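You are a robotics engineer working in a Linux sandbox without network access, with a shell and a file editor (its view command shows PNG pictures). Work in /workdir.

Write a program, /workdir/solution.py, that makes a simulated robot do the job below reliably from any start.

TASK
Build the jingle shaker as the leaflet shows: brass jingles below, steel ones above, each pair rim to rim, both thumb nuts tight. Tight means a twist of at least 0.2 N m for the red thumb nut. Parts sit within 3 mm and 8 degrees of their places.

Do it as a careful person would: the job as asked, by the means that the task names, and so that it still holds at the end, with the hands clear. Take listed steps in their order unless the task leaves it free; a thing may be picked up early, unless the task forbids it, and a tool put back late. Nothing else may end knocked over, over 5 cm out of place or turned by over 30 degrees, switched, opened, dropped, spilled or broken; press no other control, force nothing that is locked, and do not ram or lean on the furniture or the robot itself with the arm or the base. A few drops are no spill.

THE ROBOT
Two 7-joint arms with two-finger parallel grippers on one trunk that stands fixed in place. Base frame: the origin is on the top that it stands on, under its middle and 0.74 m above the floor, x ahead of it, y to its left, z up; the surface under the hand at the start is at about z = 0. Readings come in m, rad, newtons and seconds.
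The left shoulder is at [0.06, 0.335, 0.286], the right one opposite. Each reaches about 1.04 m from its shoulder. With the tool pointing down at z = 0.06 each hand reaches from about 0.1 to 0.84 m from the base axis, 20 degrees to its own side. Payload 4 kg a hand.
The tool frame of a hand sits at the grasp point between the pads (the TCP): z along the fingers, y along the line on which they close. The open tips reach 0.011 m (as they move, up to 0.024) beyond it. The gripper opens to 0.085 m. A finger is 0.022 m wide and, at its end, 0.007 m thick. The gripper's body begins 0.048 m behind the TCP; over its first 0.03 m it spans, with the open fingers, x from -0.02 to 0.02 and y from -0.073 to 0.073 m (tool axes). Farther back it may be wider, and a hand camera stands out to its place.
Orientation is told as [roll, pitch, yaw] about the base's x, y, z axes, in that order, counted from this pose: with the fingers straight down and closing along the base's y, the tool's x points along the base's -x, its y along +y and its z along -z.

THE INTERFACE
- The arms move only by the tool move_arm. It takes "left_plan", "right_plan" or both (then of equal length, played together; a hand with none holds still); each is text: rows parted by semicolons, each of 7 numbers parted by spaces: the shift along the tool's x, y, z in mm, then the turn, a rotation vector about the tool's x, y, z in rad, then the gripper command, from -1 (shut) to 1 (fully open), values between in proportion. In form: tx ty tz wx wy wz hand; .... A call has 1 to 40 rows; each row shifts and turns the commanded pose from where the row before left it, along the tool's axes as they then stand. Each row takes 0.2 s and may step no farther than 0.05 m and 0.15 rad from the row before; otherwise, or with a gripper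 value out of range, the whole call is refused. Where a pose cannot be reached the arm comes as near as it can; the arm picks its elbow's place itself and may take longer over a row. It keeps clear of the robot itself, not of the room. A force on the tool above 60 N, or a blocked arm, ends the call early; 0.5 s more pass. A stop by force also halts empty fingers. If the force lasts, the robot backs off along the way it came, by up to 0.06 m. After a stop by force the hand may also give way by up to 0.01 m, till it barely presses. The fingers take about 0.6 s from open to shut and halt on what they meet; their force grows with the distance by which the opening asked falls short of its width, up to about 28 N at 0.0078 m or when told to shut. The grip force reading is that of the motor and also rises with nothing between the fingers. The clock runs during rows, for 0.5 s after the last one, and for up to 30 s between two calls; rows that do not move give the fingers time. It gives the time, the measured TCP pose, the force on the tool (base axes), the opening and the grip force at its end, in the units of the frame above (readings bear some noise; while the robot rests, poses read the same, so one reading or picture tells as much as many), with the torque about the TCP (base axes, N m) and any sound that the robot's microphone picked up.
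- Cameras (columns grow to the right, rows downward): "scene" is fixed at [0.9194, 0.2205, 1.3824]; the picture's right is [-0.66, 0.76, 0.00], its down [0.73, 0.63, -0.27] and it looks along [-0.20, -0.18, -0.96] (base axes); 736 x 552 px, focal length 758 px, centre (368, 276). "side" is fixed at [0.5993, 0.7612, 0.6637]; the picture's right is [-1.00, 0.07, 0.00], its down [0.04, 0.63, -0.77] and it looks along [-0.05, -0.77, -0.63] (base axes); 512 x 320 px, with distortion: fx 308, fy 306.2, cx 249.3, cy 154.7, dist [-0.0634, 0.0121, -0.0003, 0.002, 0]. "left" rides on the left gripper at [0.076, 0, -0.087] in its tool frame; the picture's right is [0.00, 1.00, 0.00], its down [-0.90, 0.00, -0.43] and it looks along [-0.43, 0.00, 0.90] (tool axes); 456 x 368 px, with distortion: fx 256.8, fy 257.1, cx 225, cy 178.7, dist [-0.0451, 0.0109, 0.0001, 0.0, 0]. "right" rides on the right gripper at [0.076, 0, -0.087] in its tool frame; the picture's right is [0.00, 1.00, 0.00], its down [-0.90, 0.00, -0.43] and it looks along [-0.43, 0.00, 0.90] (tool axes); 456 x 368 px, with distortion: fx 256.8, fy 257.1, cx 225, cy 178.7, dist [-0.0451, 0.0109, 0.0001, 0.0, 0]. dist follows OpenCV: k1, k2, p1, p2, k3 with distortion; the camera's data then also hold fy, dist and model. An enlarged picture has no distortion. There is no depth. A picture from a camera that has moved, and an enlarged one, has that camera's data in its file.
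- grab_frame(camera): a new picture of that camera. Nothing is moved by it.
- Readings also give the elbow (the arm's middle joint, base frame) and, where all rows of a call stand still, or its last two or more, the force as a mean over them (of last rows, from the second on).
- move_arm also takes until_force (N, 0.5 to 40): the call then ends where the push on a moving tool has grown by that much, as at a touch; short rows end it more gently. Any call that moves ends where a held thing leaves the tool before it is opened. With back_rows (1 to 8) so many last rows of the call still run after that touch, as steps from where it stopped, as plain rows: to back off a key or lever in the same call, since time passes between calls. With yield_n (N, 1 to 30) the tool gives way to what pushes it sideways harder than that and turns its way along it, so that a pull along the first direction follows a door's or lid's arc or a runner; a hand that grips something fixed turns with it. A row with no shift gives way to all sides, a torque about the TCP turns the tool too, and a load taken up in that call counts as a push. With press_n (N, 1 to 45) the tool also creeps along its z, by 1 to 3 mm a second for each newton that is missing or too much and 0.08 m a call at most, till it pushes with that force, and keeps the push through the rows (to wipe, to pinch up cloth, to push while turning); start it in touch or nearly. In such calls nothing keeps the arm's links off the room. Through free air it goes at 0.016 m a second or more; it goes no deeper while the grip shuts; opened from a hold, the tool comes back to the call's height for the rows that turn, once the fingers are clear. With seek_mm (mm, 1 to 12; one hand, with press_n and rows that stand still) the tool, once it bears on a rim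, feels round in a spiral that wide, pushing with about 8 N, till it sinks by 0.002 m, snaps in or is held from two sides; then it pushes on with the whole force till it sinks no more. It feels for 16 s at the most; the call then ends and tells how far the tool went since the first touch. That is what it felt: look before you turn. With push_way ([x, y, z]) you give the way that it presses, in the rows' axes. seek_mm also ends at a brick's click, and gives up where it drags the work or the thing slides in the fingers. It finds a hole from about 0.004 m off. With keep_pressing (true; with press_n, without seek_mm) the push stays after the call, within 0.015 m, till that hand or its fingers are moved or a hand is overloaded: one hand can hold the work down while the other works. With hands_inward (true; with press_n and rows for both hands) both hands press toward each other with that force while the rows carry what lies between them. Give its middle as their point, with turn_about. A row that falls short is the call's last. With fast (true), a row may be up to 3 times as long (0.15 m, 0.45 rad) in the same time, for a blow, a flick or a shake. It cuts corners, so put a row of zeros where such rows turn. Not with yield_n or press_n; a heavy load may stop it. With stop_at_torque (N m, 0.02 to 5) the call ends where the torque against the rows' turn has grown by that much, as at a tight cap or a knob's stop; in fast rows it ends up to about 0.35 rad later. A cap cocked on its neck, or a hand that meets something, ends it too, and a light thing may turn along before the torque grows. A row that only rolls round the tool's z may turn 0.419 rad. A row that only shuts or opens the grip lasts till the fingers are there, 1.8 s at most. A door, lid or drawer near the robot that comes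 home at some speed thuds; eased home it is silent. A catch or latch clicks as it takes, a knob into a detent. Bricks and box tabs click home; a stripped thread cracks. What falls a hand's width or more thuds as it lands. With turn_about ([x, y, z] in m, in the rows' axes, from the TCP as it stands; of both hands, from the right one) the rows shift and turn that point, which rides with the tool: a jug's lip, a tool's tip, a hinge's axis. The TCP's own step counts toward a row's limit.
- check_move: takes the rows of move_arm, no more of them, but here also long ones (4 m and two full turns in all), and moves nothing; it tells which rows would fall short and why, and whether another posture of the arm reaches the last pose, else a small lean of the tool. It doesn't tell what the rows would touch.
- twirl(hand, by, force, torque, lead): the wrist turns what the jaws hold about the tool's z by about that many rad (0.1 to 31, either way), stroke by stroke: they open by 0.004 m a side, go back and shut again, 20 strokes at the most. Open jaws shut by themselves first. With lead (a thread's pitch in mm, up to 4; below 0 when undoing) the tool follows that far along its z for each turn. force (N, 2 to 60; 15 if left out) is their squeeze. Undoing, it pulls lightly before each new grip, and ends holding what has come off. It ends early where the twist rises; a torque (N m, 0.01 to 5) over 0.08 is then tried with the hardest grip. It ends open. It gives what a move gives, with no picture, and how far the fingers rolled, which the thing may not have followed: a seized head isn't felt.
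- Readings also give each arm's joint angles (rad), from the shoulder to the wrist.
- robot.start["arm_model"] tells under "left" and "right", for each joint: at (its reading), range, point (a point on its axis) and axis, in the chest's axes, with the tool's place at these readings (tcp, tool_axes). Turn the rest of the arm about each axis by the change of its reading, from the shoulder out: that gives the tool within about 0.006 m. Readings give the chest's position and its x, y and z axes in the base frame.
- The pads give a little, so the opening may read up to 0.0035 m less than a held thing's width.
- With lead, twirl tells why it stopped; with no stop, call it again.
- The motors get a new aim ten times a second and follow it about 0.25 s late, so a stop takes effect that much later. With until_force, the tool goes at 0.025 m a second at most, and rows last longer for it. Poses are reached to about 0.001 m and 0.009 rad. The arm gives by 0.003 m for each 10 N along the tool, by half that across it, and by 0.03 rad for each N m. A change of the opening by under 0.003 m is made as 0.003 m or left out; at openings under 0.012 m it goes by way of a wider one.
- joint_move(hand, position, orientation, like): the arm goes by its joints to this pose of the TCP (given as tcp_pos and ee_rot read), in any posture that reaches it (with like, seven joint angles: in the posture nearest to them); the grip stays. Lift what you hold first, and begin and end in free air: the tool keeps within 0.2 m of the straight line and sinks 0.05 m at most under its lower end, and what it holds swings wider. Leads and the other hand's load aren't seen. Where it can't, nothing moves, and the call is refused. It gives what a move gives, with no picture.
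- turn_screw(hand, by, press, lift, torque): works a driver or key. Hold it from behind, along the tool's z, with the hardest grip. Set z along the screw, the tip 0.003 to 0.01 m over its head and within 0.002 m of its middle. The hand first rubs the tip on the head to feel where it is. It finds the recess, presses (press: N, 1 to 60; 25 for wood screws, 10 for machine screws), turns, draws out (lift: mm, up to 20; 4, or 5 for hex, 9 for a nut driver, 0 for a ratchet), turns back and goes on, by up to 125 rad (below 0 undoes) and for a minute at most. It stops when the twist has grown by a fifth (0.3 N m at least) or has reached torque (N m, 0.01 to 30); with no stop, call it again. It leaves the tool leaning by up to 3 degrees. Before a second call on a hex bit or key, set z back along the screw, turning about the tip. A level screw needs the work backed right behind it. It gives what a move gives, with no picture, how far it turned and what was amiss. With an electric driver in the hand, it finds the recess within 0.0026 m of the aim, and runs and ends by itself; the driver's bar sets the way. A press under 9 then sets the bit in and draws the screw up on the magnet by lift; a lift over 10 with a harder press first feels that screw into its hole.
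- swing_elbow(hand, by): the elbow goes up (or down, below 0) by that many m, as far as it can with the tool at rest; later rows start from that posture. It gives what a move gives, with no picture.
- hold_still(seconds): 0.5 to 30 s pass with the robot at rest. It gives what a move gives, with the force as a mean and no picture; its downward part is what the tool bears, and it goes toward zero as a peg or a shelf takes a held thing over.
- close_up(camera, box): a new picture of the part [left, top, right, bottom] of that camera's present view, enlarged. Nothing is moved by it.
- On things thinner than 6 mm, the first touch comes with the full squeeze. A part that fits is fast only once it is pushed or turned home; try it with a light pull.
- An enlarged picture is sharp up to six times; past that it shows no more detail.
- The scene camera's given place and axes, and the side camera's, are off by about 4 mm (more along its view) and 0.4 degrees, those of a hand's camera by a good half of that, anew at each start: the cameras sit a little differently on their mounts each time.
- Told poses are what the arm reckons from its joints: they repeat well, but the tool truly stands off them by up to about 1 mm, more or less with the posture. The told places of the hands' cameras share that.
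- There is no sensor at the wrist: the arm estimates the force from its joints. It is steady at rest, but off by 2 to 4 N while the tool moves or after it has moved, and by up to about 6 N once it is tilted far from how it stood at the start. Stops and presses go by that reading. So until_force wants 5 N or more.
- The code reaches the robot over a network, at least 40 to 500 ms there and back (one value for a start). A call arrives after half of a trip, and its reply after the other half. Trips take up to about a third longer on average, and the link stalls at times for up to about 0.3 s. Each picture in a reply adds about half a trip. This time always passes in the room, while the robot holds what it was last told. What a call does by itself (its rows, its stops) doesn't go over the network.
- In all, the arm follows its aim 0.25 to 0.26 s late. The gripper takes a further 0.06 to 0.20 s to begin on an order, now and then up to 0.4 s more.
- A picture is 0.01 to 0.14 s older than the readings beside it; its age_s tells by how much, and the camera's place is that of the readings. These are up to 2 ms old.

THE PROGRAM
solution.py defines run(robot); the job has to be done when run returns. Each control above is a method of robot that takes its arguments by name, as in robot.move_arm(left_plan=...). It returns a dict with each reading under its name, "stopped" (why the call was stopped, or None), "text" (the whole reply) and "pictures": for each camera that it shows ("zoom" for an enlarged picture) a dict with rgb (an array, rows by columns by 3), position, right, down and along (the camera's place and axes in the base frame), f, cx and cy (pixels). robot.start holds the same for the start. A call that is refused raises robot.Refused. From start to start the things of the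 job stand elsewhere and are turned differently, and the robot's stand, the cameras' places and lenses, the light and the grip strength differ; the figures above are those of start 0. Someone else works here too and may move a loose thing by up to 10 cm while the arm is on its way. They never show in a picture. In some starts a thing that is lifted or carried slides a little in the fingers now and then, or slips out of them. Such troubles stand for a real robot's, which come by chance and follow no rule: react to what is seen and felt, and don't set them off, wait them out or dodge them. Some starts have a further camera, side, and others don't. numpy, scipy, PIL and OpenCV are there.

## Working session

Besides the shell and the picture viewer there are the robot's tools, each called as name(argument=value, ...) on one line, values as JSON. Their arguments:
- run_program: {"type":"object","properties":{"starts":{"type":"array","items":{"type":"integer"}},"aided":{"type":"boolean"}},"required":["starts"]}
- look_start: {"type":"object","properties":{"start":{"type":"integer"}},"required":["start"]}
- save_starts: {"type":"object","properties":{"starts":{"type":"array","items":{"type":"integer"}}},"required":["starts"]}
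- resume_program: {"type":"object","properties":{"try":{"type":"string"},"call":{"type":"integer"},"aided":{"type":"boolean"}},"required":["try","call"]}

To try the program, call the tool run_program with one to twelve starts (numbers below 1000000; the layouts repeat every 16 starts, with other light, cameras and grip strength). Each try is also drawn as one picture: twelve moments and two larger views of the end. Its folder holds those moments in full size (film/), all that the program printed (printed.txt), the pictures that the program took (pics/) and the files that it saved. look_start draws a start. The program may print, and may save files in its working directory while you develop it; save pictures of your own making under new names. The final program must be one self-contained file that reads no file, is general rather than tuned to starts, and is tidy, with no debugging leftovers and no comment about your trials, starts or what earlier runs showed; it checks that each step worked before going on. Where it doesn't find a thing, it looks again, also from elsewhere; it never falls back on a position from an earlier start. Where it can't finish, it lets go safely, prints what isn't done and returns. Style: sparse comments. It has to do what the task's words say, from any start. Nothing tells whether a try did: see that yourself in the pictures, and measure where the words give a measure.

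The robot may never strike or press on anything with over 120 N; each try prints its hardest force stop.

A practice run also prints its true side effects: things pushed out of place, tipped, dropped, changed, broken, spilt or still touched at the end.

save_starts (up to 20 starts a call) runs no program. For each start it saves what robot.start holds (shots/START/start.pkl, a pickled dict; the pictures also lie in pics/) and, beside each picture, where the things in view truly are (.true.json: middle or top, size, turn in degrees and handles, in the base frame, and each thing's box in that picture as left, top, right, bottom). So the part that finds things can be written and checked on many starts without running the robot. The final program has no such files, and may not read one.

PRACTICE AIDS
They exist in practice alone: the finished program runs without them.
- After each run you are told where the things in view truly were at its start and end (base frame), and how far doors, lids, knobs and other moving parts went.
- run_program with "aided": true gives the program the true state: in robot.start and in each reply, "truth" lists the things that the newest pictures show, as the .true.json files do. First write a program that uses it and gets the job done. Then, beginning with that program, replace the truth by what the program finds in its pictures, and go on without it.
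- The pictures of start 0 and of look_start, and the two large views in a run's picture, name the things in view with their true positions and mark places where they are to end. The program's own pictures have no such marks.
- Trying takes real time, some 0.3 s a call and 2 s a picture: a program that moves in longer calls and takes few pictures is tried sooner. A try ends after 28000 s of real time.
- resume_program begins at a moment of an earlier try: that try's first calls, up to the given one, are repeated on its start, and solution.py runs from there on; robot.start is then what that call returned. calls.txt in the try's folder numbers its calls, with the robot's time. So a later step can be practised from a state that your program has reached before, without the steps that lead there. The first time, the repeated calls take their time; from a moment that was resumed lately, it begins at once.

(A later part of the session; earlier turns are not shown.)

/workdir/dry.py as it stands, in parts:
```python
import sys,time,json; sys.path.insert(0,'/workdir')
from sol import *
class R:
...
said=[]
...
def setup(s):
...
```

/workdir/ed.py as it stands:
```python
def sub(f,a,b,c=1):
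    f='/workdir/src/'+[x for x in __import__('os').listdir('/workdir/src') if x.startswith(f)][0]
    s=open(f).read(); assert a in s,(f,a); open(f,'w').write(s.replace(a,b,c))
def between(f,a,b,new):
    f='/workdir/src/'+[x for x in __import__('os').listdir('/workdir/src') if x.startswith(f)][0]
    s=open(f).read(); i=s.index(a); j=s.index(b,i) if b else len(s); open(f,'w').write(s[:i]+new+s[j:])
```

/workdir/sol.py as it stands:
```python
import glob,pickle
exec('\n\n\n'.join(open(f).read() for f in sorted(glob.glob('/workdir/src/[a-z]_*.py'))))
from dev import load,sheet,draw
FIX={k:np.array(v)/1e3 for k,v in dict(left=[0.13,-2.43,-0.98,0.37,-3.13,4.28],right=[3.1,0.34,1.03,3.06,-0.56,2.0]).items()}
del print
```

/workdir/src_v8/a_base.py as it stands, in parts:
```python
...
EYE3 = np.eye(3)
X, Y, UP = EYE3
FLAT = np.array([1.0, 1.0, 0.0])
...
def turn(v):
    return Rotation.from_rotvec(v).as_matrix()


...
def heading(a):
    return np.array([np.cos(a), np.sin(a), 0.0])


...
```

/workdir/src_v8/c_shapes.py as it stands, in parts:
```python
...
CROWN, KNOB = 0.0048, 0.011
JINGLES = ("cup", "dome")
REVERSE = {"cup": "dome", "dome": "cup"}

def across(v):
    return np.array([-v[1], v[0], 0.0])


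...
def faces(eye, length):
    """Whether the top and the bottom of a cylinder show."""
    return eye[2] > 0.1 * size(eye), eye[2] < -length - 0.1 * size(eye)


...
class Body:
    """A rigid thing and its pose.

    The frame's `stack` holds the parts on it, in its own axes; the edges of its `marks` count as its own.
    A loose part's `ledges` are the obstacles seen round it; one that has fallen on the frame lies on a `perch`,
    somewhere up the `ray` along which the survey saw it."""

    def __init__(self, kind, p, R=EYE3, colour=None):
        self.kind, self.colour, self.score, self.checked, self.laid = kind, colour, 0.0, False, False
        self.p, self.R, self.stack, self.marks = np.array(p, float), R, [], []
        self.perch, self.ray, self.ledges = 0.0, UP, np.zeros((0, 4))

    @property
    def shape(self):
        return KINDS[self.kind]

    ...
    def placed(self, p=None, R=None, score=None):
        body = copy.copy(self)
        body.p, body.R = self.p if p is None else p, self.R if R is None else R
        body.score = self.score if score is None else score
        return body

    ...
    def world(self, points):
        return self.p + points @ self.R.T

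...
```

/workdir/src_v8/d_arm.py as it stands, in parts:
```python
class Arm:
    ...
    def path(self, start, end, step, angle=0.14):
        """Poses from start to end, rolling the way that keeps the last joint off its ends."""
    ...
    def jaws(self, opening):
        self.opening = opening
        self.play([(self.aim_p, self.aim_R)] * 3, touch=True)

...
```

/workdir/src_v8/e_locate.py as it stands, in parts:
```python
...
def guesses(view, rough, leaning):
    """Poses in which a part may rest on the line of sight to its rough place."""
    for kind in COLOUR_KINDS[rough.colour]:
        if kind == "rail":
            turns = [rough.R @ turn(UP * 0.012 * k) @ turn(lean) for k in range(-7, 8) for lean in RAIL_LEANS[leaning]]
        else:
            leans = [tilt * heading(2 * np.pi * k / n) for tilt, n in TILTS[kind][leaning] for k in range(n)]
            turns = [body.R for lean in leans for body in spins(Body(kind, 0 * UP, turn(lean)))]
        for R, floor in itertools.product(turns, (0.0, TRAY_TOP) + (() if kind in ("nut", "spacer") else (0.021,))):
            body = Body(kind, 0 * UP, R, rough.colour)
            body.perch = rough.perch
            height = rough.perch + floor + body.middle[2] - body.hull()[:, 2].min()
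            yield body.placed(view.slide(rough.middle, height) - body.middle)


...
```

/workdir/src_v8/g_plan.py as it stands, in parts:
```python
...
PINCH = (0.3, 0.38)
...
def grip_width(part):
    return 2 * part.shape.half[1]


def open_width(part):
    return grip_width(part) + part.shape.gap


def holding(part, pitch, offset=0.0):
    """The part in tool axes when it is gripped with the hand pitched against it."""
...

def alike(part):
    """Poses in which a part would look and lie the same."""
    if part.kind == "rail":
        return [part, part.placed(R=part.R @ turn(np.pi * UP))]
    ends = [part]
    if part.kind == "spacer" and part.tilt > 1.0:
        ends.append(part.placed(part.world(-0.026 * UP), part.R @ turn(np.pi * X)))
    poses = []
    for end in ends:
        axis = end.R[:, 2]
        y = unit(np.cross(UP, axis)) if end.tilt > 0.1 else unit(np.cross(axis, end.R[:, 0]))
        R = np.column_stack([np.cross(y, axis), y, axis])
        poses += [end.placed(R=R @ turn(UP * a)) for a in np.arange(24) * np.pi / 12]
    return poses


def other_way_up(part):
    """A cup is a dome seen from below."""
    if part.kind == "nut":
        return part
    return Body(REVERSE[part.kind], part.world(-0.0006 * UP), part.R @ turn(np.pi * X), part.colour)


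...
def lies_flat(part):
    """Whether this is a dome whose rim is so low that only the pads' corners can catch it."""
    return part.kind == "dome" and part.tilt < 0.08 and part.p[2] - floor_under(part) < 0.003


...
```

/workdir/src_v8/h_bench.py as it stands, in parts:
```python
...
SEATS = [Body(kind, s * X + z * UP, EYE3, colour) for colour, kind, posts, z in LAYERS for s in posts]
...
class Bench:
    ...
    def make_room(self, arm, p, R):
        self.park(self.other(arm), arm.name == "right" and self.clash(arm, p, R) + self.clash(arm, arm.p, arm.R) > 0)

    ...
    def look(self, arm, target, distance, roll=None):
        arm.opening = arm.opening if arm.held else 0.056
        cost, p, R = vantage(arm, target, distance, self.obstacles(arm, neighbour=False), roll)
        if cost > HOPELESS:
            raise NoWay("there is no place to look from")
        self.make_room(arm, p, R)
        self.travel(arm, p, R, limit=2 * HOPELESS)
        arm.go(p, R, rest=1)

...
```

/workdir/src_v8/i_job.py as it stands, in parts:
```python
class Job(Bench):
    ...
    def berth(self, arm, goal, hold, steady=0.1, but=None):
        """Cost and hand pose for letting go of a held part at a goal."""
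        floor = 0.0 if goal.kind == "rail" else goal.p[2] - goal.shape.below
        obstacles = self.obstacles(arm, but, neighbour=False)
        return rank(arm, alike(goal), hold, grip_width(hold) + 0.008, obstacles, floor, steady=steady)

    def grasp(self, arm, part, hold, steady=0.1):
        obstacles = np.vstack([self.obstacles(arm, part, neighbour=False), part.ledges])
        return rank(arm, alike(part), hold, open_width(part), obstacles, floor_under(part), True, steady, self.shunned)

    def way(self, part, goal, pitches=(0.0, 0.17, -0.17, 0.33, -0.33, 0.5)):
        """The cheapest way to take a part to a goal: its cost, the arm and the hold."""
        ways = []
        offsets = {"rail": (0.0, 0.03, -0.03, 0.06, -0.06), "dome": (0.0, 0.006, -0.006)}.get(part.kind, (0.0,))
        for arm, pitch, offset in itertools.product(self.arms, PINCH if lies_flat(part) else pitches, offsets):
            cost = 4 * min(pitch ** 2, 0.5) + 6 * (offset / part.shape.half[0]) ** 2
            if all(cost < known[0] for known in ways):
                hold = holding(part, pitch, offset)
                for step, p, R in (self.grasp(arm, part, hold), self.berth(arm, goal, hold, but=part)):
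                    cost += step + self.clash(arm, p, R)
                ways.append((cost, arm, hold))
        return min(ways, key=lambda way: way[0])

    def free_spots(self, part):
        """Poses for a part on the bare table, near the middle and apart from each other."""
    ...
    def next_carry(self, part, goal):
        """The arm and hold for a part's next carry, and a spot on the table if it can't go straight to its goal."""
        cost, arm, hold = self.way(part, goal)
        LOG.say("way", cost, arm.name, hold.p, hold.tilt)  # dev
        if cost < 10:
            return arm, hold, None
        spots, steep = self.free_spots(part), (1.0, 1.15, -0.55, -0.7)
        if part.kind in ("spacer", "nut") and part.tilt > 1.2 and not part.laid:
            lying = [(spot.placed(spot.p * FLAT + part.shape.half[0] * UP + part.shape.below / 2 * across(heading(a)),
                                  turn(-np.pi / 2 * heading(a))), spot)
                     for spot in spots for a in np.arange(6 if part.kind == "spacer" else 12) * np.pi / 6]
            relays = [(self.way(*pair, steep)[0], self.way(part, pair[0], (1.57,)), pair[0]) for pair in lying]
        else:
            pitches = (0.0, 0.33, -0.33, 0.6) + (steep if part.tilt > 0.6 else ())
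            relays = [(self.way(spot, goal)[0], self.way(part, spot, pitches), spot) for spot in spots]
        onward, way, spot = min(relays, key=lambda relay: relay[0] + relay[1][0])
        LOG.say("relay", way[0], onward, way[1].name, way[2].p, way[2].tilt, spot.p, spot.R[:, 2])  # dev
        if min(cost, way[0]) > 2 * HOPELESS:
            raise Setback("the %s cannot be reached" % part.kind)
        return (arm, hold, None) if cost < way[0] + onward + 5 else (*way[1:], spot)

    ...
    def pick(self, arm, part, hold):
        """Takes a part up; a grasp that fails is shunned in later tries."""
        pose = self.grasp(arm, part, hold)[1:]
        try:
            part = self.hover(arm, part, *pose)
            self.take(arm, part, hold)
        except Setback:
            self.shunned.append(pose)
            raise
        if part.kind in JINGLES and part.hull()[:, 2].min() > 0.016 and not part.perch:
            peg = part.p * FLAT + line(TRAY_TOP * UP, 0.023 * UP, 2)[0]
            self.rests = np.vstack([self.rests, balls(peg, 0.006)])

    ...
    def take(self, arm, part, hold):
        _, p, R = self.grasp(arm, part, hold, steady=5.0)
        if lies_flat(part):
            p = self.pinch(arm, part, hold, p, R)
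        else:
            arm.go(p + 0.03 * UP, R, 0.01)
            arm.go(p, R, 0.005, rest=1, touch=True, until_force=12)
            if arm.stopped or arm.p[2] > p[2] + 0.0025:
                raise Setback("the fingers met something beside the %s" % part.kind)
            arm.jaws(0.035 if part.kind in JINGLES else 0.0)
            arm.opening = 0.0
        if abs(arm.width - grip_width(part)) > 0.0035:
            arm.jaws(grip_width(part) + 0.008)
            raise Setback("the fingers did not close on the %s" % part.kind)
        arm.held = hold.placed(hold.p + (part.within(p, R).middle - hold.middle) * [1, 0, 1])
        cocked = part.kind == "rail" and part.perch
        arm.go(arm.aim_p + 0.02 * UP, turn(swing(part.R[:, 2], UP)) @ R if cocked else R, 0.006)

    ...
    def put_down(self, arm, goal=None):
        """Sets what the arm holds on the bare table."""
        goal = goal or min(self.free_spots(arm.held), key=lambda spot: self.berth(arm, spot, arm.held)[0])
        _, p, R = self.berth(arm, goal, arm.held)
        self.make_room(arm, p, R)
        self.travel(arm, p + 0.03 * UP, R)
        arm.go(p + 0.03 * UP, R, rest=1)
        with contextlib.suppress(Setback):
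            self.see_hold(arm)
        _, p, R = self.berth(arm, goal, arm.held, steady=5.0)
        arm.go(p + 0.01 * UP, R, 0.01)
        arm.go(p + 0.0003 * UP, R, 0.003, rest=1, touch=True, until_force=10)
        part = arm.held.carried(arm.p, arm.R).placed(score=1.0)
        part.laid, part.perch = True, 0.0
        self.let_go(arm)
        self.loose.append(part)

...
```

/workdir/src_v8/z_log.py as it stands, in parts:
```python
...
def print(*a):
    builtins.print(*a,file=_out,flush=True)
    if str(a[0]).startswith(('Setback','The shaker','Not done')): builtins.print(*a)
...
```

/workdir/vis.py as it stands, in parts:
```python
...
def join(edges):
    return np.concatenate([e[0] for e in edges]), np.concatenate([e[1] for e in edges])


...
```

View /tmp/a.png

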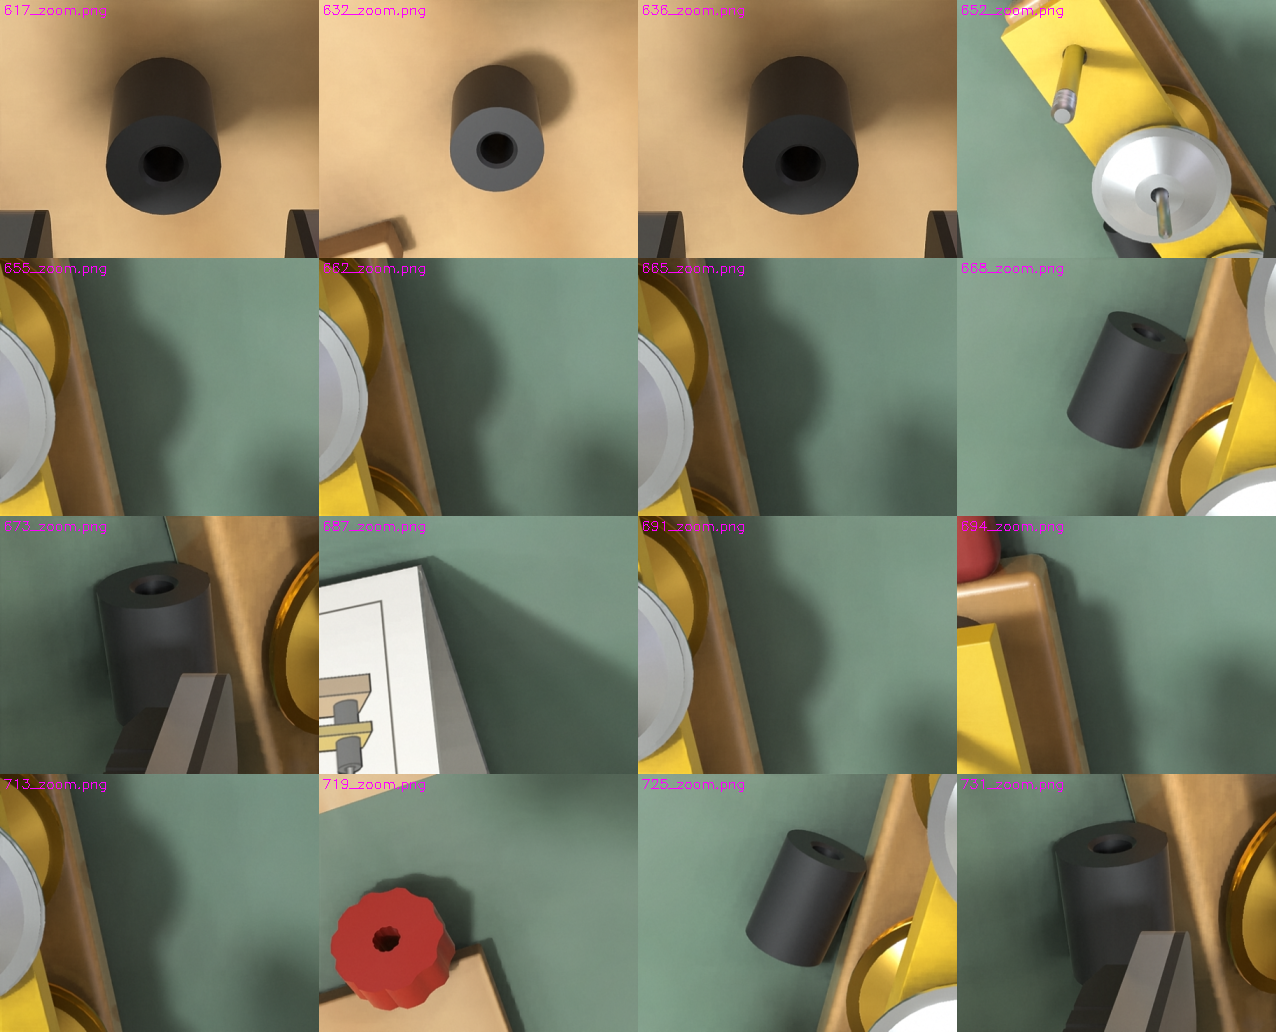

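```bash
cd /workdir && cat > /tmp/e4.py <<'E'
import sys; sys.path.insert(0,'/workdir')
from ed import *
sub('c_','''JINGLES = ("cup", "dome")
''','''JINGLES, ROLLERS = ("cup", "dome"), ("spacer", "nut")
''')
sub('c_','''    somewhere up the `ray` along which the survey saw it."""''','''    somewhere up the `ray` along which the survey saw it. A part held `endwise` is gripped by its end faces."""''')
sub('c_','''        self.perch, self.ray, self.ledges = 0.0, UP, np.zeros((0, 4))''','''        self.perch, self.ray, self.ledges, self.endwise = 0.0, UP, np.zeros((0, 4)), False''')
sub('e_','''kind in ("nut", "spacer")''','''kind in ROLLERS''')
sub('g_','''    return 2 * part.shape.half[1]
''','''    return part.shape.below if part.endwise else 2 * part.shape.half[1]
''')
sub('g_','''def alike(part):''','''def holding_ends(part, side, offset):
    """A lying spacer or nut in tool axes, when it is gripped by its end faces."""
    hold = part.placed(np.array([offset, side * part.shape.below / 2, 0.016]), turn(-side * np.pi / 2 * X))
    hold.endwise = True
    return hold


def holds(part, goal, pitches):
    """Ways to hold a part for a carry, each with a cost."""
    offsets = {"rail": (0.0, 0.03, -0.03, 0.06, -0.06), "dome": (0.0, 0.006, -0.006)}.get(part.kind, (0.0,))
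    for pitch, offset in itertools.product(PINCH if lies_flat(part) else pitches, offsets):
        yield 4 * min(pitch ** 2, 0.5) + 6 * (offset / part.shape.half[0]) ** 2, holding(part, pitch, offset)
    if goal.tilt > 1.2 and abs(part.R[2, 2]) < 0.2:
        for side, offset in itertools.product((1, -1) if part.kind == "nut" else (1,), (0.006, -0.006)):
            yield 4.0, holding_ends(part, side, offset)


def alike(part):''')
between('i_','''        offsets = {"rail": (0.0''','''                for step, p, R in (self.grasp''','''        for arm, (cost, hold) in itertools.product(self.arms, holds(part, goal, pitches)):
            if all(cost < known[0] for known in ways):
''')
sub('i_','''alike(part), hold, open_width(part),''','''alike(part), hold, open_width(hold),''')
between('i_','''        if part.kind in ("spacer", "nut") and part.tilt''','''        else:
            pitches = (0.0, 0.33''','''        if part.kind in ROLLERS and part.tilt > 1.2 and not part.laid:
            relays = [(self.way(lying, spot, steep)[0], self.way(part, lying, (1.57,)), lying)
                      for spot in spots for lying in toppled(spot)]
''')
sub('g_','''def other_way_up(part):''','''def toppled(part):
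    """Poses in which a spacer or nut would lie on its side where it stands."""
    middle = part.p * FLAT + part.shape.half[0] * UP
    return [part.placed(middle + part.shape.below / 2 * across(heading(a)), turn(-np.pi / 2 * heading(a)))
            for a in np.arange({"spacer": 6, "nut": 12}.get(part.kind, 0)) * np.pi / 6]


def other_way_up(part):''')
sub('i_','''        pose = self.grasp(arm, part, hold)[1:]
        try:''','''        pose, arm.opening = self.grasp(arm, part, hold)[1:], open_width(hold)
        try:''')
sub('i_','''        self.make_room(arm, p, R)
        arm.opening = open_width(part)
''','''        self.make_room(arm, p, R)
''')
sub('i_','''        if abs(arm.width - grip_width(part)) > 0.0035:
            arm.jaws(grip_width(part) + 0.008)''','''        if abs(arm.width - grip_width(hold)) > 0.0035:
            arm.jaws(grip_width(hold) + 0.008)''')
sub('i_','''        goal = goal or min(self.free_spots(arm.held), key=lambda spot: self.berth(arm, spot, arm.held)[0])
''','''        if goal is None:
            spots = [pose for spot in self.free_spots(arm.held) for pose in [spot] + toppled(spot)]
            goal = min(spots, key=lambda spot: self.berth(arm, spot, arm.held)[0] + 5 * spot.tilt)
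''')
sub('i_','''        part.laid, part.perch = True, 0.0
        self.let_go''','''        part.laid, part.perch, part.endwise = True, 0.0, False
        self.let_go''')
E
python /tmp/e4.py; cat > /tmp/hem.py <<'E'
import sys,json; sys.path.insert(0,'/workdir')
from dry import *
for s in eval(sys.argv[1]):
  J=setup(s); F=J.frame
  for x,sg in ((0.028,1),(-0.056,-1),(0.108,1)):
    n=sg*F.R[:,1]; o=F.world(x*X)+0.023*n; a=across(n); out=[]
    for name,b in (('nut up',Body('nut',o+0.0135*n+0.015*UP,EYE3,'red')),('nut lean',Body('nut',o+0.016*n+0.018*UP,turn(0.8*a),'red')),
               ('nut edge par',Body('nut',o+0.0135*n+0.0135*UP,turn(np.pi/2*n),'red')),
               ('nut edge face',Body('nut',o+0.015*n+0.0135*UP,turn(np.pi/2*a),'red')),
               ('sp up',Body('spacer',o+0.01*n+0.026*UP,EYE3,'black')),
               ('sp par',Body('spacer',o+0.01*n+0.01*UP+0.013*a,turn(-np.pi/2*n),'black')),
               ('sp 30',Body('spacer',o+0.0152*n+0.01*UP+0.013*turn(0.52*UP)@a,turn(0.52*UP)@turn(-np.pi/2*n),'black')),
               ('sp 55',Body('spacer',o+0.0164*n+0.01*UP+0.013*turn(0.96*UP)@a,turn(0.96*UP)@turn(-np.pi/2*n),'black')),
               ('sp end',Body('spacer',o+0.026*n+0.01*UP,turn(np.pi/2*a),'black')),
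               ('cup',Body('cup',o+0.022*n+0.0054*UP,EYE3,'steel')),('dome',Body('dome',o+0.022*n+0.0006*UP,EYE3,'steel'))):
      b.score=1;J.loose=[b]; k={'nut':19,'spacer':17,'cup':11,'dome':14}[b.kind]; J.stack[:]=SEATS[:k]; said.clear(); t=time.time(); h=None
      try: h=J.next_carry(b,J.goal(SEATS[k]))[1]
      except Setback as e: pass
      out.append('%s %s%s (%.0fs)'%(name,'>'.join('%.0f'%s[1] for s in said),'FAIL' if h is None else 'E' if h.endwise else '',time.time()-t))
    print(s,x,' | '.join(out),flush=True)
E
python /tmp/hem.py "[6]"
```

```text
6 0.028 nut up 3 (0s) | nut lean 3 (0s) | nut edge par 249>6E (23s) | nut edge face 342>22 (23s) | sp up 8 (0s) | sp par 202>7E (13s) | sp 30 93>13 (13s) | sp 55 127>12 (13s) | sp end 140>14 (13s) | cup 0 (0s) | dome 7 (0s)
6 -0.056 nut up 3 (0s) | nut lean 0 (0s) | nut edge par 973>8E (23s) | nut edge face 83>13 (22s) | sp up 1 (0s) | sp par 227>6E (12s) | sp 30 218>19 (12s) | sp 55 126>11 (12s) | sp end 91>6 (12s) | cup 0 (0s) | dome 8 (0s)
6 0.108 nut up 0 (0s) | nut lean 3 (0s) | nut edge par 112>5E (22s) | nut edge face 141>14 (22s) | sp up 2 (0s) | sp par 118>6E (12s) | sp 30 70>20 (12s) | sp 55 98>8 (12s) | sp end 114>7 (12s) | cup 1 (0s) | dome 2 (0s)
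```

```bash
cd /workdir && ls && wc -l src/* && diff -r src src_v8 | head -300
```

```text
build.py
c1.py
c2.py
dev.py
dry.py
ed.py
exp_bar.py
exp_chaos.py
exp_deck.py
exp_drop.py
final_v8.py
layouts.pkl
lg.sh
lib0.py
log.txt
mem.sh
mont.py
ov.py
pics
rep.py
rep2.py
replay.py
resume.py
runs
s.py
shots
sol.py
solution.py
src
src_v1
src_v2
src_v3
src_v4
src_v5
src_v6
src_v7
src_v7b
src_v8
start0
t1.py
t2.py
t3.py
t4.py
vis.py
   85 src/a_base.py
  156 src/b_view.py
  224 src/c_shapes.py
  185 src/d_arm.py
  113 src/e_locate.py
  130 src/f_survey.py
  153 src/g_plan.py
  217 src/h_bench.py
  648 src/i_job.py
   33 src/z_log.py
 1944 total
diff -r src/c_shapes.py src_v8/c_shapes.py
6c6
< JINGLES, ROLLERS = ("cup", "dome"), ("spacer", "nut")
---
> JINGLES = ("cup", "dome")
135c135
<     somewhere up the `ray` along which the survey saw it. A part held `endwise` is gripped by its end faces."""
---
>     somewhere up the `ray` along which the survey saw it."""
140c140
<         self.perch, self.ray, self.ledges, self.endwise = 0.0, UP, np.zeros((0, 4)), False
---
>         self.perch, self.ray, self.ledges = 0.0, UP, np.zeros((0, 4))
diff -r src/e_locate.py src_v8/e_locate.py
27c27
<         for R, floor in itertools.product(turns, (0.0, TRAY_TOP) + (() if kind in ROLLERS else (0.021,))):
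---
>         for R, floor in itertools.product(turns, (0.0, TRAY_TOP) + (() if kind in ("nut", "spacer") else (0.021,))):
diff -r src/g_plan.py src_v8/g_plan.py
39c39
<     return part.shape.below if part.endwise else 2 * part.shape.half[1]
---
>     return 2 * part.shape.half[1]
55,71d54
< def holding_ends(part, side, offset):
<     """A lying spacer or nut in tool axes, when it is gripped by its end faces."""
<     hold = part.placed(np.array([offset, side * part.shape.below / 2, 0.016]), turn(-side * np.pi / 2 * X))
<     hold.endwise = True
<     return hold
< 
< 
< def holds(part, goal, pitches):
<     """Ways to hold a part for a carry, each with a cost."""
<     offsets = {"rail": (0.0, 0.03, -0.03, 0.06, -0.06), "dome": (0.0, 0.006, -0.006)}.get(part.kind, (0.0,))
<     for pitch, offset in itertools.product(PINCH if lies_flat(part) else pitches, offsets):
<         yield 4 * min(pitch ** 2, 0.5) + 6 * (offset / part.shape.half[0]) ** 2, holding(part, pitch, offset)
<     if goal.tilt > 1.2 and abs(part.R[2, 2]) < 0.2:
<         for side, offset in itertools.product((1, -1) if part.kind == "nut" else (1,), (0.006, -0.006)):
<             yield 4.0, holding_ends(part, side, offset)
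< 
< 
86,92d68
< 
< 
< def toppled(part):
<     """Poses in which a spacer or nut would lie on its side where it stands."""
<     middle = part.p * FLAT + part.shape.half[0] * UP
<     return [part.placed(middle + part.shape.below / 2 * across(heading(a)), turn(-np.pi / 2 * heading(a)))
<             for a in np.arange({"spacer": 6, "nut": 12}.get(part.kind, 0)) * np.pi / 6]
diff -r src/i_job.py src_v8/i_job.py
17c17
<         return rank(arm, alike(part), hold, open_width(hold), obstacles, floor_under(part), True, steady, self.shunned)
---
>         return rank(arm, alike(part), hold, open_width(part), obstacles, floor_under(part), True, steady, self.shunned)
22c22,24
<         for arm, (cost, hold) in itertools.product(self.arms, holds(part, goal, pitches)):
---
>         offsets = {"rail": (0.0, 0.03, -0.03, 0.06, -0.06), "dome": (0.0, 0.006, -0.006)}.get(part.kind, (0.0,))
>         for arm, pitch, offset in itertools.product(self.arms, PINCH if lies_flat(part) else pitches, offsets):
>             cost = 4 * min(pitch ** 2, 0.5) + 6 * (offset / part.shape.half[0]) ** 2
23a26
>                 hold = holding(part, pitch, offset)
50,52c53,57
<         if part.kind in ROLLERS and part.tilt > 1.2 and not part.laid:
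<             relays = [(self.way(lying, spot, steep)[0], self.way(part, lying, (1.57,)), lying)
<                       for spot in spots for lying in toppled(spot)]
---
>         if part.kind in ("spacer", "nut") and part.tilt > 1.2 and not part.laid:
>             lying = [(spot.placed(spot.p * FLAT + part.shape.half[0] * UP + part.shape.below / 2 * across(heading(a)),
>                                   turn(-np.pi / 2 * heading(a))), spot)
>                      for spot in spots for a in np.arange(6 if part.kind == "spacer" else 12) * np.pi / 6]
>             relays = [(self.way(*pair, steep)[0], self.way(part, pair[0], (1.57,)), pair[0]) for pair in lying]
147c152
<         pose, arm.opening = self.grasp(arm, part, hold)[1:], open_width(hold)
---
>         pose = self.grasp(arm, part, hold)[1:]
160a166
>         arm.opening = open_width(part)
184,185c190,191
<         if abs(arm.width - grip_width(hold)) > 0.0035:
<             arm.jaws(grip_width(hold) + 0.008)
---
>         if abs(arm.width - grip_width(part)) > 0.0035:
>             arm.jaws(grip_width(part) + 0.008)
256,258c262
<         if goal is None:
<             spots = [pose for spot in self.free_spots(arm.held) for pose in [spot] + toppled(spot)]
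<             goal = min(spots, key=lambda spot: self.berth(arm, spot, arm.held)[0] + 5 * spot.tilt)
---
>         goal = goal or min(self.free_spots(arm.held), key=lambda spot: self.berth(arm, spot, arm.held)[0])
269c273
<         part.laid, part.perch, part.endwise = True, 0.0, False
---
>         part.laid, part.perch = True, 0.0
```

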